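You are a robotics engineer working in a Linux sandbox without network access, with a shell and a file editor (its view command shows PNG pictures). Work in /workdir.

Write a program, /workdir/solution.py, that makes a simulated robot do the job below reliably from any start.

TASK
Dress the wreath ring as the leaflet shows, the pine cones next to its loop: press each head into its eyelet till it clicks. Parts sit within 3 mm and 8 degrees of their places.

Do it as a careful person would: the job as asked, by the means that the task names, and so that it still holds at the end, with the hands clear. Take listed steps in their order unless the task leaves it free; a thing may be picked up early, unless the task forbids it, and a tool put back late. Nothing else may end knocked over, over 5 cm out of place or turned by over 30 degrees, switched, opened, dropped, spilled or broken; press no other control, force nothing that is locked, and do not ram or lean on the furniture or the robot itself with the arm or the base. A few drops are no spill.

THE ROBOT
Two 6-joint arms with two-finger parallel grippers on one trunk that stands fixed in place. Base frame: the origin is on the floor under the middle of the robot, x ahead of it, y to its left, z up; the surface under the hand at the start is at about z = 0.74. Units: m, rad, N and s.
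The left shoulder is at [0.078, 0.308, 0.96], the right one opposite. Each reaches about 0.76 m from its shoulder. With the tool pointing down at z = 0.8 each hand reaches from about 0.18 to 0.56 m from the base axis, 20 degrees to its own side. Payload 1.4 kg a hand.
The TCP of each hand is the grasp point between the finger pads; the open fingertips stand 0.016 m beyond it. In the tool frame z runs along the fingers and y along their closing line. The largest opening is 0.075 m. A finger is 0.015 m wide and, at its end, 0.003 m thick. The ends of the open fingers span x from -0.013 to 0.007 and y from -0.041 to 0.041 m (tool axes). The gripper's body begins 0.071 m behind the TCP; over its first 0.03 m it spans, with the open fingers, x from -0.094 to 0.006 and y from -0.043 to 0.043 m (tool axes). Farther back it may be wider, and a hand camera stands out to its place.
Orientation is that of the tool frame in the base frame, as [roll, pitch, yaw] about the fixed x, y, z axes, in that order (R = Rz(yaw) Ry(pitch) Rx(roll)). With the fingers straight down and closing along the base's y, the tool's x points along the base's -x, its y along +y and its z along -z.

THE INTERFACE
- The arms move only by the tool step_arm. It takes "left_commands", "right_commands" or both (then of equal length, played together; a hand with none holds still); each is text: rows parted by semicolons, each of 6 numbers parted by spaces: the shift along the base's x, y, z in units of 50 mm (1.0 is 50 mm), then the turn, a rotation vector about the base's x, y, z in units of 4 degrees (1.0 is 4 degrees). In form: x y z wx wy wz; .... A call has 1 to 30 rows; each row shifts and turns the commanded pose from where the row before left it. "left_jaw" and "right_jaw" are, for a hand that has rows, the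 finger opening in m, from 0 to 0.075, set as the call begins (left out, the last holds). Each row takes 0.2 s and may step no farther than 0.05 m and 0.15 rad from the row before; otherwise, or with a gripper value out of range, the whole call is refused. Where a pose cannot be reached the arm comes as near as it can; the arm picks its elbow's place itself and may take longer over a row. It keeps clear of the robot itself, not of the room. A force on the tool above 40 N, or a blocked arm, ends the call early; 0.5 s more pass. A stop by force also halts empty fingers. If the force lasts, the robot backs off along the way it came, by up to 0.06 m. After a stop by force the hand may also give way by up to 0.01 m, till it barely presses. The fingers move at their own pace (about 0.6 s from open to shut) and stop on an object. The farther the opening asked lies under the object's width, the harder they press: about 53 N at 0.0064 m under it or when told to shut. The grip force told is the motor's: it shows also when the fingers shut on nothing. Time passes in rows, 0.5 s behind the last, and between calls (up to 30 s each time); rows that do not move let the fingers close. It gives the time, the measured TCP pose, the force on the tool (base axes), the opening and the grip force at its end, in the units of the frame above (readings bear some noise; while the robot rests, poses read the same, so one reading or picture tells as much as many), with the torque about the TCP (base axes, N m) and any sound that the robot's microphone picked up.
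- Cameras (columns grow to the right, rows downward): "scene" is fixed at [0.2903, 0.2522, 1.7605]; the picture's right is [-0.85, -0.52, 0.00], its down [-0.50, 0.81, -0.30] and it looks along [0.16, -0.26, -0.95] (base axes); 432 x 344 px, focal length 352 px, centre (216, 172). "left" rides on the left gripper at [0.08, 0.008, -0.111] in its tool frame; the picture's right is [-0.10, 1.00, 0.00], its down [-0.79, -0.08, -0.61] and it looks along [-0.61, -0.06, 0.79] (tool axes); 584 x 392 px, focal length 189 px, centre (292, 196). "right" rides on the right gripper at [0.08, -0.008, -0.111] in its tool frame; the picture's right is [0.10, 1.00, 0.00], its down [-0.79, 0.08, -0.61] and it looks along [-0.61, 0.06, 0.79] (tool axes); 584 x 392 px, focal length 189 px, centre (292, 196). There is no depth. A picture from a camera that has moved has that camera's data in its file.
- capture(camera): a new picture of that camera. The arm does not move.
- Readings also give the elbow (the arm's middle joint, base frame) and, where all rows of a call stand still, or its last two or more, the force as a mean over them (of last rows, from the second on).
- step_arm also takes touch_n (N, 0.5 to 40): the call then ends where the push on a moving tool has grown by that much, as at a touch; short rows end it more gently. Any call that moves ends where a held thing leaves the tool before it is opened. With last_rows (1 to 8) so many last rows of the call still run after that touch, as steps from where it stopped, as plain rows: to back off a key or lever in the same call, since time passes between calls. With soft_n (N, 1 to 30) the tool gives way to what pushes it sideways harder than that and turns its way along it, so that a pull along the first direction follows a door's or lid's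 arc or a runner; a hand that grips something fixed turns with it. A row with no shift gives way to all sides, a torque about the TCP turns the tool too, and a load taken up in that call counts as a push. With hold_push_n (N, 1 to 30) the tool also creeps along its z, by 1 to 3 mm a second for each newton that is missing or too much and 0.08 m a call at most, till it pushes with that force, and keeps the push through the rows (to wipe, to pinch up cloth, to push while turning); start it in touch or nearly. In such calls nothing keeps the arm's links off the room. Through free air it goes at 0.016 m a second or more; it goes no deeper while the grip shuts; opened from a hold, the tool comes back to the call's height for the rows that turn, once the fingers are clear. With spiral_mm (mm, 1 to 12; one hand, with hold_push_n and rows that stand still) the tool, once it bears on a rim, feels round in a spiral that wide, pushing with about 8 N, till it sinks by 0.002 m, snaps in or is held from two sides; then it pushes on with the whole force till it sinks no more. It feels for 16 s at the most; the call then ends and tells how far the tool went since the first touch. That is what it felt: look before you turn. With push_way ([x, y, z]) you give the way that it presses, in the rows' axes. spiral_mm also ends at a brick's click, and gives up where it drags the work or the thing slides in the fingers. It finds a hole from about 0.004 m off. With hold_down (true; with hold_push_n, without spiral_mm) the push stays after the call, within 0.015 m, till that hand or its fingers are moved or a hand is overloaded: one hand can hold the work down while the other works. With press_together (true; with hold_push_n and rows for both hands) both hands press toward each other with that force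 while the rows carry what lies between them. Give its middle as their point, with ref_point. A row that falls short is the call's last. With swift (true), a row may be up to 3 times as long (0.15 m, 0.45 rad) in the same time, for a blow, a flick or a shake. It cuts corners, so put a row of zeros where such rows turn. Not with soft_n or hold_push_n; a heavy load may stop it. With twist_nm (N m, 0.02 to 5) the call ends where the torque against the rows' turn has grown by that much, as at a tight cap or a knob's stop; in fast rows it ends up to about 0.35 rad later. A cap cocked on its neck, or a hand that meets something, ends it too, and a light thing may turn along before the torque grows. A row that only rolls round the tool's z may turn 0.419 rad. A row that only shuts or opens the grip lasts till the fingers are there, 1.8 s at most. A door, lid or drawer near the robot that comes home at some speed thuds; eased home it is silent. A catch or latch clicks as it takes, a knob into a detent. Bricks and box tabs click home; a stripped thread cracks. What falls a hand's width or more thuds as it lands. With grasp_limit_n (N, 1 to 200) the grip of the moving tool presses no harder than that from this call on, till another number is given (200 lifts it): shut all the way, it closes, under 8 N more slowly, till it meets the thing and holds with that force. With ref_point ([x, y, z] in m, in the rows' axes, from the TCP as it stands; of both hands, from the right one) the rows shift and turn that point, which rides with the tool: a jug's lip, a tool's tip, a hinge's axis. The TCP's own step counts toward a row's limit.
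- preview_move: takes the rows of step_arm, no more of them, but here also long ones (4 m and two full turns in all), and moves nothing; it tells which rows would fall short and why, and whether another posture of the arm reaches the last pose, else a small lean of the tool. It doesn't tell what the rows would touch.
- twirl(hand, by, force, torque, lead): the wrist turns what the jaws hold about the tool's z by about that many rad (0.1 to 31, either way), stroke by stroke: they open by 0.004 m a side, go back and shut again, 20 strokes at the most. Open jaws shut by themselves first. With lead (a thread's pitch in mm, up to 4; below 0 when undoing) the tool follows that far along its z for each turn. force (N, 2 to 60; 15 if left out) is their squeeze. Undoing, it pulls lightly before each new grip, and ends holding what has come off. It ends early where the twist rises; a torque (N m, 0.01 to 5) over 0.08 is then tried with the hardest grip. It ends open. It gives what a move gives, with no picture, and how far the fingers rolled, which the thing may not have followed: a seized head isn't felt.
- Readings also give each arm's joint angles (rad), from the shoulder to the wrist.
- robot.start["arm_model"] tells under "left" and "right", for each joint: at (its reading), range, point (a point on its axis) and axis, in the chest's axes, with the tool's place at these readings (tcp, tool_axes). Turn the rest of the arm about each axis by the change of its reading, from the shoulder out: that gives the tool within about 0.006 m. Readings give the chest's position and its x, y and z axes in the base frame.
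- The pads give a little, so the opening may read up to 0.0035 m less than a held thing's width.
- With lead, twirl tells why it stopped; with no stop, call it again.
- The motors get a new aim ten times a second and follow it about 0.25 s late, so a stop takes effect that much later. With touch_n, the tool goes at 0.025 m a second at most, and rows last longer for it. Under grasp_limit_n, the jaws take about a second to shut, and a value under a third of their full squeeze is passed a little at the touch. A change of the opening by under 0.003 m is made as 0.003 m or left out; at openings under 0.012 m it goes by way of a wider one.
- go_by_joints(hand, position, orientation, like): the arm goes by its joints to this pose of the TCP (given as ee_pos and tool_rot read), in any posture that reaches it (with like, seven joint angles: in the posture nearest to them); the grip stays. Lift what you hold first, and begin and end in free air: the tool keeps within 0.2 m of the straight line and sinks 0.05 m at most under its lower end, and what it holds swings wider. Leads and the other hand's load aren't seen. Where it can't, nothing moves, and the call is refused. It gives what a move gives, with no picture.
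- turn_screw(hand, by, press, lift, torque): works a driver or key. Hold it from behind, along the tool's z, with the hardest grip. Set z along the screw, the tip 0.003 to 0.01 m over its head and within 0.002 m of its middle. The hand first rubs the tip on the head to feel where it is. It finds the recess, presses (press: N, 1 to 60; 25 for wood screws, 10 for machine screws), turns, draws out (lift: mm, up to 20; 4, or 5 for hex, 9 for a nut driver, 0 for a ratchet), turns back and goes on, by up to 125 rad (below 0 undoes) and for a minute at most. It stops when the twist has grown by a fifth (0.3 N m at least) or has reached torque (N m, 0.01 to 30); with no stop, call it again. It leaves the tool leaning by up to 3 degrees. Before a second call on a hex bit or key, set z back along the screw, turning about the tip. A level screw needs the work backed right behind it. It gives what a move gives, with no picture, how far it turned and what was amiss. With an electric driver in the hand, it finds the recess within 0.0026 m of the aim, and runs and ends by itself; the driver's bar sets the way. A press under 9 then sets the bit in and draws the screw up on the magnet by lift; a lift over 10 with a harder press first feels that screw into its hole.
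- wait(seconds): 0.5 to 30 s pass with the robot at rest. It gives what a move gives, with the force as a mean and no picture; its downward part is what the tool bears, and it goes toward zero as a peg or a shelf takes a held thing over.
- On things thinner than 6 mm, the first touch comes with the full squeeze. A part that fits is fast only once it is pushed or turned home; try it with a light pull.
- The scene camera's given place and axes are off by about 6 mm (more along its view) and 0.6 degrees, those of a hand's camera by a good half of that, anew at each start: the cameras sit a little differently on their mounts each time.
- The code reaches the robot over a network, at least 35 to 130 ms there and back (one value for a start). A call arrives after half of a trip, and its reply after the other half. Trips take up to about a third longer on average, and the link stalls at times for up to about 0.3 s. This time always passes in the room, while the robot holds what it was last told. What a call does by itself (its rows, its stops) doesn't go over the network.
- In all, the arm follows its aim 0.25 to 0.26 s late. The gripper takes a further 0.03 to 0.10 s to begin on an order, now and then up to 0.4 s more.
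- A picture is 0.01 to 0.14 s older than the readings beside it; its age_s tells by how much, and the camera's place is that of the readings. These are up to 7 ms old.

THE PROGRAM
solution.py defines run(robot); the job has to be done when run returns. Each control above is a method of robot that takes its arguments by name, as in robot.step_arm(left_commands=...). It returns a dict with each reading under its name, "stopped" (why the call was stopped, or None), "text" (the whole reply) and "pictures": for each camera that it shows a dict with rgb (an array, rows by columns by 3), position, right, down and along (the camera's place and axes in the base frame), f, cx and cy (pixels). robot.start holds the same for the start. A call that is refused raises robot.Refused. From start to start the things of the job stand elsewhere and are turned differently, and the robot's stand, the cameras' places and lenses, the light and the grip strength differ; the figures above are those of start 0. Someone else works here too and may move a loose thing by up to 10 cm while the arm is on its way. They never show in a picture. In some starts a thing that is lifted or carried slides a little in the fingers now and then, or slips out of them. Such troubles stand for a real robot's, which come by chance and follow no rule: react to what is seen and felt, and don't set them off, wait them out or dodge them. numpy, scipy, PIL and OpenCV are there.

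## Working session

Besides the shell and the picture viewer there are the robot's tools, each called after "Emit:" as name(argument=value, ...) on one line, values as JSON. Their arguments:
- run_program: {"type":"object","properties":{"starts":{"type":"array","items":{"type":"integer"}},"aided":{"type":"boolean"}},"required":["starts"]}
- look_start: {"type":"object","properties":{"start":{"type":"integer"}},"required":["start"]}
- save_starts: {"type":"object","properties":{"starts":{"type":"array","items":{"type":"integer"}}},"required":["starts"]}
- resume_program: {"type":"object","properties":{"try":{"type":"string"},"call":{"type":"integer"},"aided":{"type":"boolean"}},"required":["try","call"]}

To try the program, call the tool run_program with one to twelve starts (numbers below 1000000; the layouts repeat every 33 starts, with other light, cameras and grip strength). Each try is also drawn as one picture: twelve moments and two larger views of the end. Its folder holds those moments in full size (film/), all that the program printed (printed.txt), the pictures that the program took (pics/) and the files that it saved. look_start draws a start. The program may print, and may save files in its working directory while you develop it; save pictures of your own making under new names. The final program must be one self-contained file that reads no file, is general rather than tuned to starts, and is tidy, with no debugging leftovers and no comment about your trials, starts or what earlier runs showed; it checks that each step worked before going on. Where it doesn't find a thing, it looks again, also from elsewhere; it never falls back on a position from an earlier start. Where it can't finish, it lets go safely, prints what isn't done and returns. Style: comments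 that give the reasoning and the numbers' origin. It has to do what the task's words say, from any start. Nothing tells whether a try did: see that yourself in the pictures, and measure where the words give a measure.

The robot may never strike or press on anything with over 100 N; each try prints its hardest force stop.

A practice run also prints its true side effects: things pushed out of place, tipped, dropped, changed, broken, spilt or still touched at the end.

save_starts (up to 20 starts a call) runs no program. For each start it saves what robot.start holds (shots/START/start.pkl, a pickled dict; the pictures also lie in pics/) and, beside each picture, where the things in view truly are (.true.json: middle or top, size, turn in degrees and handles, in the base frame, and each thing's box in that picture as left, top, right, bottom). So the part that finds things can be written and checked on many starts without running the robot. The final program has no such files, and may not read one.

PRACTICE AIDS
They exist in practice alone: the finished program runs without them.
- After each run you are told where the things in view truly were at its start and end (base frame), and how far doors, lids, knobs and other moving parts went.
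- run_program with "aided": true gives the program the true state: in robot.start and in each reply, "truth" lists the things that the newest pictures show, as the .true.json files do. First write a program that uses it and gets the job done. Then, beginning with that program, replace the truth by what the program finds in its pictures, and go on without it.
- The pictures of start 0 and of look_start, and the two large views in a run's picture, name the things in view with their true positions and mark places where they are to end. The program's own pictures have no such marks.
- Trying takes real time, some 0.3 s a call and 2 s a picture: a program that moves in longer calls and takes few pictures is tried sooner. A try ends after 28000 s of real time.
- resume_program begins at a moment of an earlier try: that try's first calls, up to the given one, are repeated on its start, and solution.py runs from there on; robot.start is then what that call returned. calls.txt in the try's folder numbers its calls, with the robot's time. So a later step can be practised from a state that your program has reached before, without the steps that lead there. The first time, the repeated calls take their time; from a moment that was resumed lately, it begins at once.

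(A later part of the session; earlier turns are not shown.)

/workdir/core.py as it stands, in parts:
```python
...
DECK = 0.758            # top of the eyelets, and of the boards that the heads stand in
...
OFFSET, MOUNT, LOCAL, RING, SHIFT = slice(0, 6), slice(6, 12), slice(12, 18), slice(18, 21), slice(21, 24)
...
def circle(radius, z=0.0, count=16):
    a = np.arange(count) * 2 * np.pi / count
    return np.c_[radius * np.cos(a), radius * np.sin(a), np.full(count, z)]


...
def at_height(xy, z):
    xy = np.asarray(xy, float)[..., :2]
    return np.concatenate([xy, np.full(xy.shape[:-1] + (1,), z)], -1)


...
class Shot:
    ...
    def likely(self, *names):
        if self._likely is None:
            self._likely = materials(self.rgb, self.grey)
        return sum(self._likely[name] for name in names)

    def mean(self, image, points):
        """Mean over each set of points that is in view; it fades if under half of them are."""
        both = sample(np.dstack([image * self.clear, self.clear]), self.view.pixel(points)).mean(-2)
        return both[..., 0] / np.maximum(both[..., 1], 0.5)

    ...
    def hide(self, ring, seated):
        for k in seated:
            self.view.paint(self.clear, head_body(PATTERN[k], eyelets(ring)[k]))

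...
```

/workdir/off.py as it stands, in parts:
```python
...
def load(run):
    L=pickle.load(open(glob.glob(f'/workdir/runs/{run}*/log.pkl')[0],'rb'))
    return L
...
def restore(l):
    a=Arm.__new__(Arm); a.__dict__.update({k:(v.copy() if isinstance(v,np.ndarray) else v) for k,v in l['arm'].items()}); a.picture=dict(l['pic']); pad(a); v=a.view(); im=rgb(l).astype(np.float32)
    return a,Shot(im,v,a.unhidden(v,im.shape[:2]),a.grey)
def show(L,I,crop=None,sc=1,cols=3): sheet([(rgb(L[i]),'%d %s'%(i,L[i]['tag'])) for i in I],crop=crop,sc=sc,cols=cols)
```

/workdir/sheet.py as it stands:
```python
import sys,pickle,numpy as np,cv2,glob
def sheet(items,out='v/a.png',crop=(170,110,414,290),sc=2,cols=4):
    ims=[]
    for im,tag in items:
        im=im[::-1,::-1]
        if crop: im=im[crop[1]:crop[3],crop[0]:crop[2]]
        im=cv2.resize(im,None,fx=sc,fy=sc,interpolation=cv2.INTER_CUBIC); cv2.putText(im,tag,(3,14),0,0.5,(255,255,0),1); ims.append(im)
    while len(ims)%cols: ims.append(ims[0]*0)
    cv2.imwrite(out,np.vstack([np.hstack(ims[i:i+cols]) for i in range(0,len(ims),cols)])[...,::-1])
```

```bash
cd /workdir && sed -n 800,1170p core.py; cat devwrap.py mk.sh sum.py ed.py mkres.py off.py
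```

```text
        # Heading, tilt, height and distance short of the ring's centre.
        for heading, tilt, z, back in ((0.5, 0.4, 0.94, 0.09), (1.1, 0.5, 0.87, 0.05), (0.1, 0.6, 0.85, 0.08),
                                       (0.6, 0.2, 0.86, 0.12), (0.55, TILT, 0.83, 0.06)):
            for _ in range(3):
                way = -heading * arm.side
                arm.go_near(at_height(self.ring, z) - back * ahead(way), tool(way, tilt))
                if len(self.see_ring(arm, arm.look(), 0.04)) >= 3:
                    views += 1
                    break
                self.find_ring(arm)
        if views < 3:
            raise GiveUp('the eyelets were not seen well enough')

    def tow(self, arm, shift):
        """Draw the ring along with the shut fingers inside it."""
        self.find_ring(arm)
        way = at_height(unit(shift), 0)
        hook = at_height(self.ring, TABLE + 0.012) + 0.025 * way
        axes = arm.leaning(hook + 0.016 * UP, arm.bearing(hook), 0.35)
        hook = hook - axes @ [0, 0, 0.016]           # from the fingertips back to the TCP
        arm.go_near(at_height(hook, TRAVEL), axes, jaw=0.0)
        arm.resync()
        arm.go(hook + 0.035 * UP, axes)
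        arm.go(hook, axes, 0.01)
        note('hook', arm.pose()[0] - hook, arm.reply[arm.hand + '_wrist_force'])
        if arm.pose()[0][2] < hook[2] + 0.006:       # else it stands on something
            # The fingertips meet the inner wall about 0.075 m from the centre.
            arm.go(hook + at_height(shift, 0) + 0.05 * way, axes, 0.008)
            note('towed', arm.pose()[0] + axes @ [0, 0, 0.016], arm.reply[arm.hand + '_wrist_force'])
            arm.go(arm.pose()[0] - 0.025 * way, axes)
            self.ring[:2] += shift
        self.find_ring(arm)

    def bring_within_reach(self, tasks):
        """Tow the ring if an eyelet of these (arm, eyelet) pairs is too far for its arm."""
        def excess(shifts):
            return np.max([arm.distance(eyelets(self.ring)[k, :2] + shifts) for arm, k in tasks], 0) - REACH
        for _ in range(4):
            if excess(0) < 0:
                return
            # The shortest way that leaves 15 mm to spare and does not shove a board.
            shifts = grid(0.25, 0.005).reshape(-1, 2)
            cost = np.linalg.norm(shifts, axis=1) + 100 * np.maximum(excess(shifts) + 0.015, 0)
            for board in self.boards.values():
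                local = (at_height(self.ring[:2] + shifts - board[:2], 0) @ turn(board[2] * UP))[:, :2]
                gap = np.linalg.norm(np.maximum(abs(local) - BOARD, 0), axis=1) - RING_RADIUS
                cost += 5 * np.maximum(-gap, 0)
            arm = min((a for a in self.arms if not a.held),
                      key=lambda a: a.distance(self.ring) - 0.02 * (a is self.active))
            self.use(arm)
            note('tow', self.ring, shifts[cost.argmin()])
            self.tow(arm, shifts[cost.argmin()])
        raise GiveUp('the ring could not be drawn within reach')

    # -- picking
    def survey_board(self, arm, swing=0.0):
        """List the heads on this arm's board."""
        near = self.boards[arm]
        board, evidence, heads = arm.survey(near, arm.bearing(near) + swing).find_board(near)
        note('head list', board, round(evidence, 2), [kind for kind, _ in heads])
        self.heads[arm] = []
        if evidence > 0.8 and board[1] * arm.side > 0:
            self.boards[arm], self.heads[arm] = board, heads

    def grip_pose(self, arm, xy):
        axes = arm.leaning(at_height(xy, WAIST + 0.008), arm.bearing(xy), TILT)
        return arm.gripping(xy, axes), axes

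    def settle(self, arm, place, axes):
        """Come down round a head; friction leaves the tool some mm off, so correct for it."""
        arm.go(place, axes, 0.012)
        for _ in range(3):
            off = arm.pose()[0] - place
            if not arm.in_step or (np.linalg.norm(off[:2]) < 0.003 and abs(off[2]) < 0.0018):
                break
            note('settle', off * 1e3)
            arm.go(place, axes)
        return arm.in_step and np.linalg.norm(arm.pose()[0] - place) < 0.008

    def grip(self, arm, kind, xy):
        """Close on an upright head; False, and open again, if the width is not a head's."""
        arm.jaws(0.0)
        if not 0.031 < arm.width < 0.054:
            note('! width', arm.width)
            arm.jaws(0.06)
            return False
        place, axes = arm.pose()
        arm.held, arm.tip, arm.upright = kind, axes.T @ (at_height(xy, DECK - STEM) - place), axes.T @ UP
        return True

    def try_pick(self, arm, kind, xy, confirmed):
        """Take the head expected at xy; False if it is not there, or not any more."""
        arm.rise()
        place, axes = self.grip_pose(arm, xy)
        arm.go_near(at_height(place, TRAVEL) - 0.01 * ahead(arm.bearing(xy)), axes, jaw=0.068)
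        arm.resync()
        xy, score = arm.look().find_head(kind, xy, 0.025)
        note('high', xy, score)
        if score < 0.25:
            return False
        place, axes = self.grip_pose(arm, xy)
        arm.go(place + 0.035 * UP, axes)
        if not self.settle(arm, place, axes):
            return False
        # The board may have been shifted while the hand came down.  Seen this flat, shade can
        # falsify the distance ahead, so that is waived once a second survey has confirmed it.
        seen, score = arm.look().find_head(kind, xy, 0.025)
        off = turn(-arm.bearing(xy) * UP) @ at_height(seen - xy, 0)
        note('at', off * 1e3, score, (arm.pose()[0] - place) * 1e3)
        moved = abs(off[1]) > 0.008 or (abs(off[0] - 0.004) > 0.018 and not confirmed)
        if score < 0.2 or moved or not arm.feel_deck():
            return False
        place, axes = self.grip_pose(arm, xy)
        for last in (False, False, True):
            arm.go(place + 0.012 * UP, axes)
            if not self.settle(arm, place, axes) or not self.grip(arm, kind, xy):
                return False
            # The arm may creep while the jaws close, and a shallow grip squeezes the head out.
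            off = (place - arm.pose()[0]) @ axes
            note('grip', arm.width, off * 1e3)
            if last or (abs(off[[0, 2]]).max() < 0.003 and arm.width > FULL_WIDTH[kind]):
                break
            note('! regrasp', arm.width, off * 1e3)
            arm.let_go()
        arm.source = xy
        arm.go(arm.pose()[0] + 0.03 * UP, arm.pose()[1], 0.008)
        return True

    def pick(self, arm, kind):
        tried = []
        for swing in (0.0, 0.0, 0.4, -0.4, 0.0, 0.0):
            places = [xy for k, xy in self.heads[arm] if k == kind]
            if places:
                xy = min(places, key=arm.distance)
                if self.try_pick(arm, kind, xy, any(np.linalg.norm(xy - before) < 0.012 for before in tried)):
                    self.heads[arm] = [head for head in self.heads[arm] if head[1] is not xy]
                    return
                tried.append(xy)
            self.survey_board(arm, swing)
        raise GiveUp('no %s could be picked' % kind)

    def gauge(self, arm):
        """Measure the stem's end: it lies where its sight line meets its known level."""
        shot = arm.look()
        tip = arm.point(arm.tip)[0]
        pixel, score = shot.find_stem(tip, 16)
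        place, axes = arm.pose()
        sight, up = shot.view.ray(pixel), axes @ arm.upright
        end = shot.view.place + sight * ((tip - shot.view.place) @ up) / (sight @ up)
        note('stem', arm.held, pixel, round(score, 2), turn(-arm.bearing(tip) * UP) @ (end - tip) * 1e3, arm.width)
        if score > 0.3:
            arm.tip = axes.T @ (end - place)
        return score > 0.3

    # -- placing
    def holding(self, arm, tip_place, heading):
        """The tool's pose that has the stem's end at a place and the stem upright."""
        across = unit(np.array([0, 1, 0]) - arm.upright[1] * arm.upright)
        axes = turn(heading * UP) @ np.array([np.cross(across, arm.upright), across, arm.upright])
        return tip_place - axes @ arm.tip, axes

    def heading_for(self, arm, k):
        """A heading that keeps the fingers off the neighbours and the eyelet in sight."""
        holes = eyelets(self.ring)

        def cost(heading):
            total = ((heading - arm.bearing(holes[k])) / 0.6) ** 2
            for n in self.seated:
                forward, side, _ = turn(-heading * UP) @ (holes[n] - holes[k])
                # At the heads' rims an opened finger spans these stretches ahead and aside.
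                gap = np.hypot(forward - np.clip(forward, -0.02, 0.005),
                               abs(side) - np.clip(abs(side), 0.024, 0.042)) - 0.024
                total += (max(0.004 - gap, 0) / 0.002) ** 2
                if -0.07 < forward < 0:
                    total += (max(0.029 - abs(side), 0) / 0.006) ** 2
            return total
        headings = sorted(arm.bearing(holes[k]) + np.arange(-0.9, 0.91, 0.05), key=cost)
        return next((h for h in headings if arm.reaches(*self.holding(arm, holes[k] + 0.02 * UP, h), 0.75)),
                    arm.bearing(holes[k]))

    def hover(self, arm, k):
        """Bring the stem 13 mm over its eyelet, correcting by sight; False if that is not seen."""
        arm.rise()
        heading = self.heading_for(arm, k)
        # Short of the ring's middle the stem is seen against the bare table inside it.
        arm.go_near(*self.holding(arm, at_height(self.ring, 0.83) - 0.11 * ahead(heading), heading))
        self.gauge(arm)
        arm.go_near(*self.holding(arm, eyelets(self.ring)[k] + 0.07 * UP - 0.01 * ahead(heading), heading))
        arm.resync()
        arm.expect_ring(self.ring, 0.008, 0.04)
        if k not in self.see_ring(arm, arm.look(), 0.022):
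            return False
        arm.go(*self.holding(arm, eyelets(self.ring)[k] + 0.013 * UP + 0.003 * ahead(heading), heading), 0.02)
        shot = arm.look()
        if not self.see_ring(arm, shot, 0.006):
            note('hover: not seen')
            return shot.shows_ring(self.ring, self.seated)
        return True

    def line_up(self, arm, target):
        """Aim with the wrist alone, whose jerks move the stem by about a millimetre.

        The last stretch is made by the shoulder alone: the other joints then stick, so the
        stem follows a known arc however the shoulder jerks.
        """
        for _ in range(9):
            tip, motion = arm.point(arm.tip)
            arc = motion[:, SHOULDER] / motion[2, SHOULDER]
            miss = (target - tip + arc * (tip[2] - target[2]))[:2]
            if np.linalg.norm(miss) < 0.0006 or np.linalg.norm(miss) > 0.02:
                break
            effect = (motion - np.outer(arc, motion[2]))[:2, WRIST]
            change = np.zeros(6)
            change[WRIST] = np.linalg.solve(effect, miss)
            change[WRIST] *= np.linalg.norm(effect, axis=0) * abs(change[WRIST]) > 0.0004
            q0 = arm.q
            arm.drive(arm.q + change + FRICTION * np.sign(change))
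            note('want', change[WRIST] * 1e3, 'got', (arm.q - q0) * 1e3)
        note('aim', _, miss * 1e3, (tip[2] - DECK) * 1e3)
        return arm.in_step and np.linalg.norm(miss) < 0.004

    def depth(self, arm):
        return DECK - arm.point(arm.tip)[0][2]

    def land(self, arm):
        """Lower the stem with a few newtons at most; True if it sinks into a hole."""
        for depth in (0.006, 0.012):
            arm.lower(arm.tip, DECK - depth)
            note('land', self.depth(arm) * 1e3)
            if self.depth(arm) > 0.0045:
                return True
        # It stands on the ring, which tells the level of its end; the links give 1 mm.
        arm.look()
        if self.depth(arm) < 0.0015:
            arm.tip = arm.tip + arm.upright * max(self.depth(arm) - 0.0005, -0.008)
        else:
            arm.tip = arm.tip + arm.upright * (self.depth(arm) - 0.001) / 2
        return False

    def press(self, arm, forces):
        """Push straight down, harder each time, till the stem snaps home.

        The joints are springs of very unequal stiffness, so a plain downward command would
        lean the head over.  Each joint is wound up by its own share of the force instead.
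        """
        for force in forces:
            if arm.snapped or not arm.in_step or self.depth(arm) > 0.0175:
                return
            wind = arm.point(arm.tip)[1].T @ (-force * UP) / STIFFNESS
            ramp = np.linspace(0, 1, int(force / 5.5) + 2)
            arm.drive(*[arm.q + wind * t for t in np.r_[ramp[1:], 1, ramp[::-1]]])
            note('press', force, arm.snapped, self.depth(arm) * 1e3)

    def press_again(self, arm, k):
        """Take a head anew that stands loose in its eyelet, and press it."""
        # The fingertips may have met the leaves, which stand 3 mm over the deck; so grip higher.
        for higher, forces in ((0.005, (22, 26)), (0.008, (26, 30)), (0.003, (26, 30)), (0.006, (30, 34))):
            if arm.snapped:
                return
            note('REGRIP')
            hole, axes = eyelets(self.ring)[k], arm.pose()[1]
            if not arm.in_step:
                arm.resync()
            self.settle(arm, arm.gripping(hole, axes) + higher * UP, axes)
            if not self.grip(arm, PATTERN[k], hole):
                raise Dropped
            self.press(arm, forces)
            arm.let_go()

    def place(self, arm, k):
        for _ in range(12):
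            self.bring_within_reach([(arm, k)])
            self.use(arm)
            if not self.hover(arm, k):
                self.find_ring(arm)
            elif self.line_up(arm, eyelets(self.ring)[k]) and self.land(arm):
                arm.go(eyelets(self.ring)[k] - 0.012 * UP - arm.pose()[1] @ arm.tip, arm.pose()[1], 0.004)
                self.press(arm, (20, 25))
                # A leaning stem wedges, and would lift the ring.  Let go, it drops in straight.
                if arm.snapped or (0.0065 < self.depth(arm) < 0.0165
                                   and arm.look().shows_ring(self.ring, self.seated)):
                    arm.let_go()
                    self.press_again(arm, k)
                    return
        raise GiveUp('the %s did not go into its eyelet' % PATTERN[k])

    def put_back(self, arm):
        """Lower a head that cannot be placed to where it was taken, and let go."""
        arm.rise()
        heading = arm.bearing(arm.source)
        arm.go_near(*self.holding(arm, at_height(arm.source, 0.83), heading))
        arm.go(*self.holding(arm, at_height(arm.source, DECK + 0.013), heading), 0.02)
        self.line_up(arm, at_height(arm.source, DECK))
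        self.land(arm)
        arm.let_go()

    # -- the order of work
    def tasks(self):
        """(arm, eyelet) for the heads in sight: those on the left go to the eyelets on the left."""
        tasks = []
        for kind in STEPS:
            holes = sorted((k for k in range(11) if PATTERN[k] == kind and k not in self.seated),
                           key=lambda k: -eyelets(self.ring)[k, 1])
            arms = [arm for arm in self.arms for head, _ in self.heads[arm] if head == kind]
            tasks += sorted(zip(arms, holes), key=lambda task: task[0] is not self.active)
        return tasks

    def next_task(self):
        """The next head of the leaflet's first unfinished step; looks again for a missing one."""
        kind = min((PATTERN[k] for k in range(11) if k not in self.seated), key=STEPS.index)
        for swing in (0.0, 0.4, -0.4, None):
            if self.tasks() and PATTERN[self.tasks()[0][1]] == kind:
                self.bring_within_reach(self.tasks())
                return self.tasks()[0]
            for arm in self.arms if swing is not None else ():
                self.use(arm)
                self.survey_board(arm, swing)
        raise GiveUp('no %s was found' % kind)

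    def work(self):
        for arm in self.arms:
            arm.park()
        for arm in self.arms:
            self.use(arm)
            self.calibrate(arm)
            self.survey_board(arm)
        while len(self.seated) < 11:
            arm, k = self.next_task()
            self.use(arm)
            note('TASK', arm.hand, k, PATTERN[k])
            try:
                arm.snapped = False
                self.pick(arm, PATTERN[k])
                arm.snapped = False
                self.place(arm, k)
            except Dropped:
                note('DROPPED', arm.pose()[0])
                arm.held = None
                if not arm.snapped:
                    at = arm.pose()[0]
                    arm.survey(at, arm.bearing(at))
                    arm.survey(at, arm.bearing(at) + 0.5)
                    raise GiveUp('dropped')
            self.seated.append(k)
            if not arm.snapped:
                self.silent.append(k)
            arm.rise()


def run(robot):
    job = Job(robot)
    try:
        job.work()
    except GiveUp as trouble:
        print('Stopped:', trouble)
    for arm in sorted(job.arms, key=lambda a: a is not job.active):
        if arm.held:
            try:
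                job.put_back(arm)
            except (GiveUp, Dropped):
                arm.let_go()
        arm.park()
    missing = [PATTERN[k] for k in range(11) if k not in job.seated or k in job.silent]
    print('Not pressed in: ' + ', '.join(missing) if missing else 'All eleven heads have snapped in.')

import pickle as _pk, traceback as _tb, sys as _sys
np.set_printoptions(suppress=True, linewidth=170, precision=4)
_LOG=[]; _T=[0]; _F=open('notes.txt','w'); _J=[None]
def note(*w):
    w=[np.round(x,4 if np.abs(x).max()<0.9 else 1) if isinstance(x,(np.ndarray,float,np.floating)) else x for x in w]
    print('%5.1f #%d'%(_T[0],len(_LOG)-1),*w,file=_F,flush=True)
_look=Arm.look; _read=Arm.read; _run=run; _init=Job.__init__
def read(self,reply):
    _read(self,reply); _T[0]=reply['time']
    if reply.get('heard') or 'heard:' in reply['text']: note('HEARD',[l for l in reply['text'].split('\n') if 'heard' in l])
class _R:
    def __init__(s,r): s.r=r; s.start=r.start; s.Refused=r.Refused; s.truth=None; s.n=0
    def __getattr__(s,k):
        def f(**a):
            s.n+=1; r=getattr(s.r,k)(**a)
            if k=='capture': s.truth=r.get('truth')
            return r
        return f
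def look(self):
    shot=_look(self); fr=_sys._getframe(1); p=dict(self.picture); p['rgb']=cv2.imencode('.png',p['rgb'])[1]
    st={k:(v.copy() if isinstance(v,np.ndarray) else v) for k,v in self.__dict__.items() if k not in('robot','picture','reply')}
    _LOG.append(dict(tag=fr.f_code.co_name,t=_T[0],call=self.robot.n,arm=st,pic=p,truth=self.robot.truth,seated=list(_J[0].seated),ring=_J[0].ring.copy(),job=dict(boards={a.hand:b.copy() for a,b in _J[0].boards.items()},heads={a.hand:list(b) for a,b in _J[0].heads.items()})))
    return shot
def init(self,robot): _J[0]=self; _init(self,robot)
Arm.look=look; Arm.read=read; Job.__init__=init
def run(robot):
    try: _run(_R(robot))
    except Exception: note(_tb.format_exc()); print(_tb.format_exc()[-300:])
    finally: _pk.dump(_LOG,open('log.pkl','wb'))
cd /workdir; cat core.py devwrap.py > solution.py; python3 -c "import ast;ast.parse(open('solution.py').read())"
import sys,glob,re,pickle,numpy as np
pat=sys.argv[1]
for d in sorted(glob.glob(f'runs/{pat}*'),key=lambda s:(s[:8],int(s.split('start')[1]))):
    try: lines=open(d+'/notes.txt').read().split('\n')
    except Exception: continue
    out=[];cur='';n=0;lands=0
    for l in lines:
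        m=re.match(r'\s*[\d.]+ (#-?\d+) (.*)',l)
        if not m:
            if l.strip(): out.append(l[:100])
            continue
        i,t=m.groups(); t=re.sub(r'np.int64\((\d+)\)',r'\1',re.sub(' +',' ',t))
        if t.startswith('TASK'): cur=t.split()[1][0]+t.split()[2]; n=0
        if t.startswith('aim'):
            n+=1; lands+=1
            if n>1: out.append(f'{cur}{i} retry')
        if re.match('stop|unreach|REGR|refus|ring:|hover|DROP|Trace|SL|FALL|!',t) or (t.startswith('HEARD') and 'snap' not in t): out.append(f'{cur}{i} {t[:70]}')
        if t.startswith('find_ring') and cur: out.append(f'{cur}{i} find_ring')
        if t.startswith('stem'):
            v=[float(x) for x in re.findall(r'-?\d+\.?\d*(?:e-?\d+)?',t)]
            if v[2]<0.45 or np.hypot(v[3],v[4])>4.5: out.append(f'{cur}{i} {t[:70]}')
        if t.startswith('head list') and cur and (not out or 'resurvey' not in out[-1]): out.append(f'{cur}{i} resurvey')
    print('==',d[5:],lines[-2][:5],'lands',lands,open(d+'/printed.txt').read().strip()[-90:].replace('\n',' / '))
    print('   ',' | '.join(out)[:int(sys.argv[2]) if len(sys.argv)>2 else 700])
s=open('/workdir/core.py').read()
def rep(a,b):
    global s
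    assert s.count(a)==1,(s.count(a),a)
    s=s.replace(a,b)
def between(a,b,new):
    global s
    i=s.index(a); j=s.index(b,i) if b else len(s); s=s[:i]+new+s[j:]
def save(): open('/workdir/core.py','w').write(s)
"""usage: mkres.py RUN LOGIDX body.py  -> solution.py that restores the job at that look and runs body(job, robot)"""
import sys,pickle,base64,glob
run,idx,body=sys.argv[1],int(sys.argv[2]),sys.argv[3]
L=pickle.load(open(glob.glob(f'/workdir/runs/{run}*/log.pkl')[0],'rb'))
arms={}
for l in L[:idx+1]: arms[l['arm']['hand']]=l['arm']
l=L[idx]
S=dict(arms=arms,ring=l['ring'],seated=l['seated'],active=l['arm']['hand'],job=l.get('job'))
print('call',l['call'],l['tag'],l['t'],l['seated'])
src=open('core.py').read()+open('devwrap.py').read()+'''
import base64 as _b
_S=_pk.loads(_b.b64decode(%r))
def _restore(robot):
    job=Job.__new__(Job); _J[0]=job; job.arms=[]
    for hand in ('left','right'):
        a=Arm.__new__(Arm); a.__dict__.update(_S['arms'][hand]); a.robot=robot; job.arms.append(a)
    job.ring,job.seated,job.silent=_S['ring'],list(_S['seated']),[]
    job.boards={a:np.array([0.52,0.27*a.side,0.0]) for a in job.arms}; job.heads={a:[] for a in job.arms}
    if _S['job']:
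        for a in job.arms: job.boards[a]=_S['job']['boards'][a.hand]; job.heads[a]=_S['job']['heads'][a.hand]
    job.active=[a for a in job.arms if a.hand==_S['active']][0]
    r=robot.wait(seconds=0.5)
    for a in job.arms:
        old=a.reading[0]; a.read(r)
        if np.linalg.norm(old-a.reading[0])>0.003: a.command,a.in_step=a.reading,False
    return job
'''%base64.b64encode(pickle.dumps(S))+open(body).read()+'''
def _run(robot): body(_restore(robot),robot)
'''
open('solution.py','w').write(src)
import pickle,glob,numpy as np,cv2,core
from core import *
from sheet import sheet
np.set_printoptions(suppress=True, linewidth=170, precision=4)
def load(run):
    L=pickle.load(open(glob.glob(f'/workdir/runs/{run}*/log.pkl')[0],'rb'))
    return L
def rgb(l): return cv2.imdecode(l['pic']['rgb'],1)
def pad(a):
    n=len(a.state)
    if n<25:
        c=np.eye(25)*1e-6; c[:n,:n]=a.cov; a.cov=c; a.state=np.r_[a.state,np.zeros(25-n)]
def restore(l):
    a=Arm.__new__(Arm); a.__dict__.update({k:(v.copy() if isinstance(v,np.ndarray) else v) for k,v in l['arm'].items()}); a.picture=dict(l['pic']); pad(a); v=a.view(); im=rgb(l).astype(np.float32)
    return a,Shot(im,v,a.unhidden(v,im.shape[:2]),a.grey)
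def show(L,I,crop=None,sc=1,cols=3): sheet([(rgb(L[i]),'%d %s'%(i,L[i]['tag'])) for i in I],crop=crop,sc=sc,cols=cols)
```

```bash
cd /workdir && sh mk.sh
```

```text
(no output)
```

Emit:
run_program(starts=[56,60,62])

```text
start 56: the program ran to its end; ended at 555 s after 483 calls; force stops 0; side effects: none; picture: runs/035_start56/film.png
truly, at the start (base frame, m): wreath ring middle [0.585, 0.009, 0.753], turned -90.0 degrees; cream rose middle [0.479, 0.211, 0.766], turned 15.0 degrees; teal succulent middle [0.409, 0.295, 0.765], turned -96.0 degrees; red berry cluster middle [0.421, -0.319, 0.766], turned -171.0 degrees; cream rose middle [0.395, -0.247, 0.766], turned 152.0 degrees; teal succulent middle [0.494, -0.292, 0.765], turned -97.0 degrees; pine cone middle [0.401, 0.22, 0.77], turned -59.0 degrees; pine cone middle [0.542, -0.194, 0.77], turned -60.0 degrees; teal succulent middle [0.556, 0.203, 0.765], turned 89.0 degrees; cream rose middle [0.469, -0.221, 0.766], turned -134.0 degrees; red berry cluster middle [0.564, 0.279, 0.766], turned 52.0 degrees; teal succulent middle [0.487, 0.287, 0.765], turned -22.0 degrees; drilled board middle [0.482, -0.256, 0.749], turned -70.0 degrees; small leaf ring middle [0.488, 0.487, 0.751], turned -44.0 degrees; drilled board middle [0.483, 0.249, 0.749], turned -96.0 degrees; medium petal ring middle [0.49, 0.624, 0.754], turned 25.0 degrees
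truly, at the end (base frame, m): wreath ring middle [0.495, -0.004, 0.753], turned -88.0 degrees; cream rose middle [0.492, 0.098, 0.767], turned 1.0 degrees; teal succulent middle [0.545, 0.075, 0.765], turned -120.0 degrees; red berry cluster middle [0.44, -0.098, 0.766], turned -174.0 degrees; cream rose middle [0.378, -0.007, 0.767], turned -150.0 degrees; teal succulent middle [0.549, -0.079, 0.765], turned -75.0 degrees; pine cone middle [0.577, 0.028, 0.77], turned -73.0 degrees; pine cone middle [0.579, -0.03, 0.77], turned -36.0 degrees; teal succulent middle [0.396, -0.061, 0.765], turned 54.0 degrees; cream rose middle [0.498, -0.104, 0.767], turned -120.0 degrees; red berry cluster middle [0.435, 0.088, 0.766], turned 64.0 degrees; teal succulent middle [0.393, 0.049, 0.765], turned -55.0 degrees; drilled board middle [0.481, -0.257, 0.749], turned -70.0 degrees; drilled board middle [0.482, 0.25, 0.749], turned -96.0 degrees; small leaf ring middle [0.488, 0.487, 0.751], turned -44.0 degrees; square post middle [0.514, -0.482, 0.751], turned -90.0 degrees
All eleven heads have snapped in.

start 60: the program ran to its end; ended at 631 s after 556 calls; force stops 0; side effects: none; picture: runs/035_start60/film.png
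truly, at the start (base frame, m): wreath ring middle [0.579, 0.009, 0.753], turned -89.0 degrees; cream rose middle [0.575, 0.204, 0.766], turned 24.0 degrees; teal succulent middle [0.493, 0.276, 0.765], turned -87.0 degrees; red berry cluster middle [0.422, -0.303, 0.766], turned 179.0 degrees; cream rose middle [0.408, -0.228, 0.766], turned 142.0 degrees; teal succulent middle [0.499, -0.289, 0.765], turned -107.0 degrees; pine cone middle [0.497, 0.2, 0.77], turned -50.0 degrees; pine cone middle [0.562, -0.2, 0.77], turned -70.0 degrees; teal succulent middle [0.653, 0.208, 0.765], turned 98.0 degrees; cream rose middle [0.485, -0.214, 0.766], turned -144.0 degrees; red berry cluster middle [0.649, 0.284, 0.766], turned 61.0 degrees; teal succulent middle [0.571, 0.28, 0.765], turned -13.0 degrees; drilled board middle [0.492, -0.252, 0.749], turned -80.0 degrees; small leaf ring middle [0.488, 0.487, 0.751], turned -44.0 degrees; medium petal ring middle [0.49, 0.624, 0.754], turned 25.0 degrees; square post middle [0.514, -0.482, 0.751], turned -90.0 degrees
truly, at the end (base frame, m): wreath ring middle [0.52, -0.005, 0.753], turned -90.0 degrees; cream rose middle [0.519, -0.105, 0.767], turned 3.0 degrees; teal succulent middle [0.573, 0.073, 0.765], turned -109.0 degrees; red berry cluster middle [0.462, -0.096, 0.766], turned 173.0 degrees; cream rose middle [0.52, 0.097, 0.767], turned 161.0 degrees; teal succulent middle [0.571, -0.081, 0.765], turned -83.0 degrees; pine cone middle [0.603, 0.024, 0.77], turned -65.0 degrees; pine cone middle [0.603, -0.033, 0.77], turned -45.0 degrees; teal succulent middle [0.419, -0.058, 0.765], turned 58.0 degrees; cream rose middle [0.403, -0.003, 0.767], turned -82.0 degrees; red berry cluster middle [0.463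, 0.089, 0.766], turned 70.0 degrees; teal succulent middle [0.42, 0.052, 0.765], turned -49.0 degrees; drilled board middle [0.491, -0.252, 0.749], turned -80.0 degrees; small leaf ring middle [0.488, 0.487, 0.751], turned -44.0 degrees; square post middle [0.514, -0.482, 0.751], turned -90.0 degrees; drilled board middle [0.571, 0.242, 0.749], turned -87.0 degrees
All eleven heads have snapped in.

start 62: the program ran to its end; ended at 478 s after 427 calls; force stops 0; side effects: none; picture: runs/035_start62/film.png
truly, at the start (base frame, m): wreath ring middle [0.546, 0.031, 0.753], turned -92.0 degrees; cream rose middle [0.479, 0.229, 0.766], turned 23.0 degrees; teal succulent middle [0.397, 0.302, 0.765], turned -88.0 degrees; red berry cluster middle [0.478, -0.262, 0.766], turned 130.0 degrees; cream rose middle [0.526, -0.203, 0.766], turned 93.0 degrees; teal succulent middle [0.539, -0.312, 0.765], turned -156.0 degrees; pine cone middle [0.401, 0.226, 0.77], turned -51.0 degrees; pine cone middle [0.647, -0.302, 0.77], turned -119.0 degrees; teal succulent middle [0.557, 0.232, 0.765], turned 97.0 degrees; cream rose middle [0.587, -0.253, 0.766], turned 167.0 degrees; red berry cluster middle [0.553, 0.308, 0.766], turned 60.0 degrees; teal succulent middle [0.475, 0.305, 0.765], turned -14.0 degrees; drilled board middle [0.477, 0.267, 0.749], turned -88.0 degrees; drilled board middle [0.563, -0.282, 0.749], turned -129.0 degrees; square post middle [0.514, -0.482, 0.751], turned -90.0 degrees; square post middle [0.514, -0.54, 0.751], turned -90.0 degrees
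truly, at the end (base frame, m): wreath ring middle [0.505, 0.016, 0.753], turned -91.0 degrees; cream rose middle [0.478, 0.229, 0.766], turned 23.0 degrees; teal succulent middle [0.558, 0.093, 0.765], turned -111.0 degrees; red berry cluster middle [0.478, -0.262, 0.766], turned 130.0 degrees; cream rose middle [0.526, -0.203, 0.766], turned 93.0 degrees; teal succulent middle [0.555, -0.061, 0.765], turned -130.0 degrees; pine cone middle [0.588, 0.044, 0.77], turned -66.0 degrees; pine cone middle [0.587, -0.014, 0.77], turned -85.0 degrees; teal succulent middle [0.556, 0.233, 0.765], turned 97.0 degrees; cream rose middle [0.586, -0.253, 0.766], turned 167.0 degrees; red berry cluster middle [0.553, 0.308, 0.766], turned 60.0 degrees; teal succulent middle [0.475, 0.306, 0.765], turned -14.0 degrees; drilled board middle [0.477, 0.267, 0.749], turned -88.0 degrees; small leaf ring middle [0.488, 0.487, 0.751], turned -44.0 degrees; square post middle [0.514, -0.482, 0.751], turned -90.0 degrees; drilled board middle [0.562, -0.282, 0.749], turned -129.0 degrees
Stopped: the succulent did not go into its eyelet
Not pressed in: rose, berries, succulent, rose, succulent, berries, rose
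```

```bash
cd /workdir && python3 sum.py 035 3000; grep votes runs/035_start62/notes.txt | head -30;  grep votes runs/035_start56/notes.txt | tail -3; grep votes runs/035_start60/notes.txt | tail -3
```

```text
== 035_start56 547.9 lands 12 All eleven heads have snapped in.
    l0#17 ! regrasp 0.0396 [-3.1 -0.9 -0.2] | r9#34 retry | l1#36 ! regrasp 0.0477 [-3.6 -0.3 -0.3] | l6#47 stem succulent [292. 151.2] 0.81 [-4.4 1.6 -0. ] 0.0471 | l2#51 ! regrasp 0.0471 [-4. -0.2 -0.9] | r5#57 resurvey | r5#60 stem rose [283.4 153. ] 0.85 [ 9.4 1.2 -0. ] 0.0456 | r5#63 REGRIP | r8#66 resurvey
== 035_start60 623.9 lands 18 All eleven heads have snapped in.
    r10#29 retry | r10#33 retry | r9#42 retry | l1#48 REGRIP | l6#62 retry | l6#66 retry | l6#67 REGRIP | l6#67 REGRIP | r5#81 retry | r5#82 REGRIP | r5#83 resurvey | l8#93 retry
== 035_start62 471.2 lands 6 o into its eyelet / Not pressed in: rose, berries, succulent, rose, succulent, berries, rose
    #7 ring: too few [3, 6, 7, 8, 9] [0, 1, 2, 3, 4, 5, 6, 7, 8, 9, 10] | r10#22 ! regrasp 0.0406 [-3.7 -0.3 -0.8] | r9#34 retry | l1#39 ring: rejected | l1#39 hover: not seen | l1#40 find_ring | l1#43 ring: rejected | l1#43 hover: not seen | l1#44 find_ring | l1#47 ring: rejected | l1#47 hover: not seen | l1#48 find_ring | l1#51 ring: rejected | l1#51 hover: not seen | l1#52 find_ring | l1#55 ring: rejected | l1#55 hover: not seen | l1#56 find_ring | l1#59 ring: rejected | l1#59 hover: not seen | l1#60 find_ring | l1#63 ring: rejected | l1#63 hover: not seen | l1#64 find_ring | l1#67 ring: rejected | l1#67 hover: not seen | l1#68 find_ring | l4#76 ring: rejected | l4#76 hover: not seen | l4#77 find_ring | l4#80 ring: rejected | l4#80 hover: not seen | l4#81 find_ring | l4#84 ring: rejected | l4#84 hover: not seen | l4#85 find_ring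 | l4#88 ring: rejected | l4#88 hover: not seen | l4#89 find_ring | l4#92 ring: rejected | l4#92 hover: not seen | l4#93 find_ring | l4#96 ring: rejected | l4#96 hover: not seen | l4#97 find_ring | l4#100 ring: rejected | l4#100 hover: not seen | l4#101 find_ring | l4#104 ring: rejected | l4#104 hover: not seen | l4#105 find_ring | l4#108 ring: rejected | l4#108 hover: not seen | l4#109 find_ring | l4#112 ring: rejected | l4#112 hover: not seen | l4#113 find_ring | l4#116 ring: rejected | l4#116 hover: not seen | l4#117 find_ring | l4#120 ring: rejected | l4#120 hover: not seen | l4#121 find_ring
  7.4 #0 votes 0 [0.1889 0.     0.     0.     0.     0.     0.     0.0004 0.     0.     0.    ]
  9.8 #1 votes 0 [0.2663 0.     0.     0.     0.     0.     0.     0.0021 0.     0.     0.    ]
 11.8 #2 votes 0 [0.2707 0.0001 0.     0.     0.     0.     0.     0.0021 0.     0.     0.    ]
 14.7 #3 votes 0 [0.2707 0.0001 0.0001 0.     0.     0.0002 0.0003 0.0021 0.0115 0.     0.    ]
 16.9 #4 votes 0 [0.2754 0.0001 0.0001 0.     0.     0.0002 0.0003 0.0021 0.0115 0.     0.    ]
 18.8 #5 votes 0 [0.2755 0.0001 0.0001 0.     0.     0.0002 0.0003 0.0021 0.0115 0.     0.    ]
 30.4 #8 votes 0 [0.1377 0.     0.     0.     0.     0.0001 0.0001 0.0096 0.0058 0.     0.    ]
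 32.7 #9 votes 0 [0.3437 0.     0.     0.     0.     0.0001 0.0033 0.0096 0.0058 0.     0.    ]
 35.5 #10 votes 0 [0.3437 0.     0.     0.     0.     0.0004 0.0054 0.0096 0.0058 0.     0.    ]
 37.7 #11 votes 0 [0.3792 0.0001 0.     0.     0.     0.0004 0.0054 0.0106 0.0058 0.     0.    ]
 39.5 #12 votes 0 [0.3792 0.0001 0.     0.     0.     0.0004 0.0054 0.0106 0.0058 0.     0.    ]
 48.9 #14 votes 0 [0.5388 0.0003 0.     0.     0.     0.0002 0.003  0.0055 0.0029 0.     0.    ]
 64.5 #15 votes 0 [1.2 0.  0.  0.  0.  0.  0.  0.  0.  0.  0. ]
 85.4 #19 votes 0 [2.1 0.  0.  0.  0.  0.  0.  0.  0.  0.  0. ]
 86.9 #20 votes 0 [2.1 0.  0.  0.  0.  0.  0.  0.  0.  0.  0. ]
 67.6 #15 votes 0 [1.3 0.  0.  0.  0.  0.  0.  0.  0.  0.  0. ]
 93.0 #19 votes 0 [2.2 0.  0.  0.  0.  0.  0.  0.  0.  0.  0. ]
 94.7 #20 votes 0 [2.2 0.  0.  0.  0.  0.  0.  0.  0.  0.  0. ]
 64.1 #15 votes 0 [2.2 0.  0.  0.  0.  0.  0.  0.  0.  0.  0. ]
 85.2 #19 votes 0 [3.2 0.  0.  0.  0.  0.  0.  0.  0.  0.  0. ]
 86.8 #20 votes 0 [3.2 0.  0.  0.  0.  0.  0.  0.  0.  0.  0. ]
```

```bash
cd /workdir && grep -n -A3 -B3 "#39 \|#43 " runs/035_start62/notes.txt | head -50; cat > t.py <<'E'
from off import *
L=load('035_start62')
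show(L,[38,39,40,76],cols=2)
E
python3 t.py
```

```text
134-211.3 #36 grip 0.0478 [-0.1751 -0.1176  0.5242]
135-216.3 #37 stem succulent [288.9 153.9] 0.9 [-0.6358  0.1472  0.0006] 0.0478
136-219.2 #38 ring 4 4 0 [ 0.4874  0.0158 -0.0222]
137:220.9 #39 ring 2 2 1 [ 0.4872  0.0155 -0.0222]
138:220.9 #39 ring: rejected
139:220.9 #39 hover: not seen
140-224.5 #40 find_ring [0.4874 0.0158] 0.8444
141-224.5 #40 turn [ 0.4874  0.0158 -0.0222]
142-224.5 #40 ring 8 8 0 [ 0.4864  0.0168 -0.0251]
143-227.4 #41 stem succulent [289.  153.8] 0.86 [-0.6221 -0.0152 -0.0088] 0.0478
144-230.2 #42 ring 4 4 0 [ 0.4873  0.0162 -0.0222]
145:231.9 #43 ring 3 3 1 [ 0.4872  0.0158 -0.0217]
146:231.9 #43 ring: rejected
147:231.9 #43 hover: not seen
148-235.4 #44 find_ring [0.4873 0.0162] 0.8482
149-235.4 #44 turn [ 0.4873  0.0162 -0.0396]
150-235.4 #44 ring 8 8 0 [ 0.486  0.017 -0.026]
```

View /workdir/v/a.png

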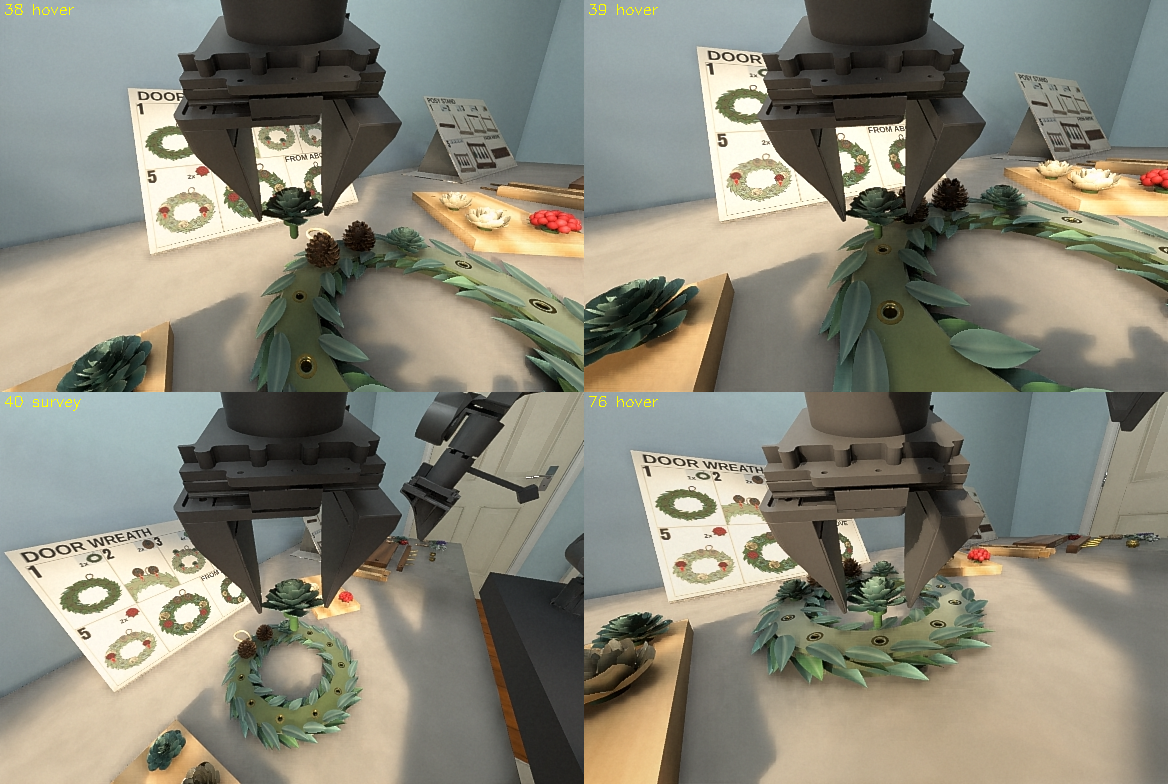

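```bash
cd /workdir && cat > b1.py <<'E'
from off import *
import glob,sys
from multiprocessing import Pool
def one(d):
    L=pickle.load(open(d+'/log.pkl','rb')); out=[]
    rs=np.random.RandomState(0)
    for i,l in enumerate(L):
        if l['tag']!='hover' or i+1>=len(L) or L[i+1]['arm']['hand']!=l['arm']['hand']: continue
        if i%3 and '62' not in d: continue
        try:
            a,shot=restore(l)
        except Exception as e: continue
        if len(l['arm']['state'])<21: continue
        st=L[i+1]['arm']['state']
        if L[i+1]['tag'] not in('hover','try_pick','land') : 
            st=l['arm']['state']
        s=np.r_[st,np.zeros(25-len(st))]
        ring=s[RING]
        shot.hide(ring,l['seated'])
        log = np.log(cv2.GaussianBlur(shot.rgb, (0, 0), 1) + 4) - shot.grey
        g=log @ np.float32([-5, 7.5, -2.5])
        def stats(ring):
            band = at_height(ring, 0) + np.vstack([circle(r, DECK, 48) for r in (0.092, 0.112)])
            return [shot.mean(shot.likely('table','wood'),band[None])[0],shot.mean(shot.likely('table'),band[None])[0]]+[shot.mean((g<t).astype(np.float32),band[None])[0] for t in (0.1,0.2,0.3)]
        r=[stats(ring)]
        for dist in (0.03,0.05):
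            an=rs.rand()*6.28; r.append(stats(ring+dist*np.r_[np.cos(an),np.sin(an),0]))
        out.append((d[5:],i,np.array(r)))
    return out
ds=[d for d in sorted(glob.glob('runs/0[23]*')) if glob.glob(d+'/log.pkl') and d[5:8]>='025']
with Pool(4) as p: R=sum(p.map(one,ds),[])
pickle.dump(R,open('m3.pkl','wb'))
A=np.array([r[2] for r in R]); print(A.shape)
for j,n in enumerate(['tw','t','g.1','g.2','g.3']):
    print(n,'true',np.percentile(A[:,0,j],[50,90,97,99,100]),'3cm',np.percentile(A[:,1,j],[1,5,20,50]),'5cm',np.percentile(A[:,2,j],[1,5,20,50]))
for j in (0,2):
  for k in np.argsort(-A[:,0,j])[:14]: print(R[k][0],R[k][1],A[k,0])
  print()
E
nproc; time python3 b1.py
```

```text
2
(138, 3, 5)
tw true [0.0015 0.089  0.1202 0.1229 0.124 ] 3cm [0.0007 0.0018 0.0144 0.086 ] 5cm [0.0323 0.0505 0.1449 0.3309]
t true [0.0004 0.0246 0.0312 0.0331 0.0337] 3cm [0.0001 0.0006 0.0107 0.0543] 5cm [0.0211 0.0378 0.1082 0.2248]
g.1 true [0.     0.0129 0.0202 0.0361 0.0416] 3cm [0.     0.     0.0208 0.0883] 5cm [0.0249 0.082  0.1929 0.3658]
g.2 true [0.     0.0736 0.1651 0.1771 0.1988] 3cm [0.     0.     0.0259 0.1176] 5cm [0.0495 0.1236 0.209  0.4003]
g.3 true [0.     0.2168 0.2527 0.2674 0.2758] 3cm [0.     0.     0.0366 0.1376] 5cm [0.0962 0.145  0.2211 0.4136]
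035_start62 120 [0.124  0.0264 0.     0.0706 0.2476]
035_start62 108 [0.1231 0.0315 0.0204 0.1017 0.2488]
035_start62 116 [0.1225 0.0278 0.0137 0.0683 0.2154]
035_start62 96 [0.1219 0.0247 0.     0.0624 0.2386]
035_start62 112 [0.1202 0.0335 0.0185 0.0793 0.2638]
035_start62 84 [0.1199 0.0337 0.018  0.0979 0.2758]
035_start62 88 [0.1167 0.0317 0.0178 0.0711 0.2532]
035_start62 104 [0.1126 0.0326 0.0176 0.037  0.2377]
035_start62 92 [0.1106 0.0269 0.0173 0.0541 0.2416]
035_start62 76 [0.1085 0.024  0.0416 0.0894 0.2141]
035_start62 80 [0.1072 0.0254 0.0184 0.0872 0.2202]
035_start62 100 [0.1072 0.0211 0.     0.058  0.2679]
035_start62 43 [0.0996 0.0248 0.0098 0.1988 0.2485]
035_start62 59 [0.0973 0.0278 0.0382 0.1653 0.1971]

035_start62 76 [0.1085 0.024  0.0416 0.0894 0.2141]
035_start62 59 [0.0973 0.0278 0.0382 0.1653 0.1971]
035_start62 71 [0.0754 0.0197 0.0326 0.1514 0.1938]
035_start62 39 [0.0854 0.0287 0.0275 0.1703 0.2298]
035_start62 108 [0.1231 0.0315 0.0204 0.1017 0.2488]
035_start62 112 [0.1202 0.0335 0.0185 0.0793 0.2638]
035_start62 80 [0.1072 0.0254 0.0184 0.0872 0.2202]
035_start62 84 [0.1199 0.0337 0.018  0.0979 0.2758]
035_start62 88 [0.1167 0.0317 0.0178 0.0711 0.2532]
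035_start62 104 [0.1126 0.0326 0.0176 0.037  0.2377]
035_start62 92 [0.1106 0.0269 0.0173 0.0541 0.2416]
035_start62 63 [0.081  0.0232 0.0143 0.1688 0.2087]
031_start49 111 [0.0032 0.0019 0.0141 0.0145 0.0145]
035_start62 116 [0.1225 0.0278 0.0137 0.0683 0.2154]

real	0m14.726s
user	0m15.370s
sys	0m2.521s
```

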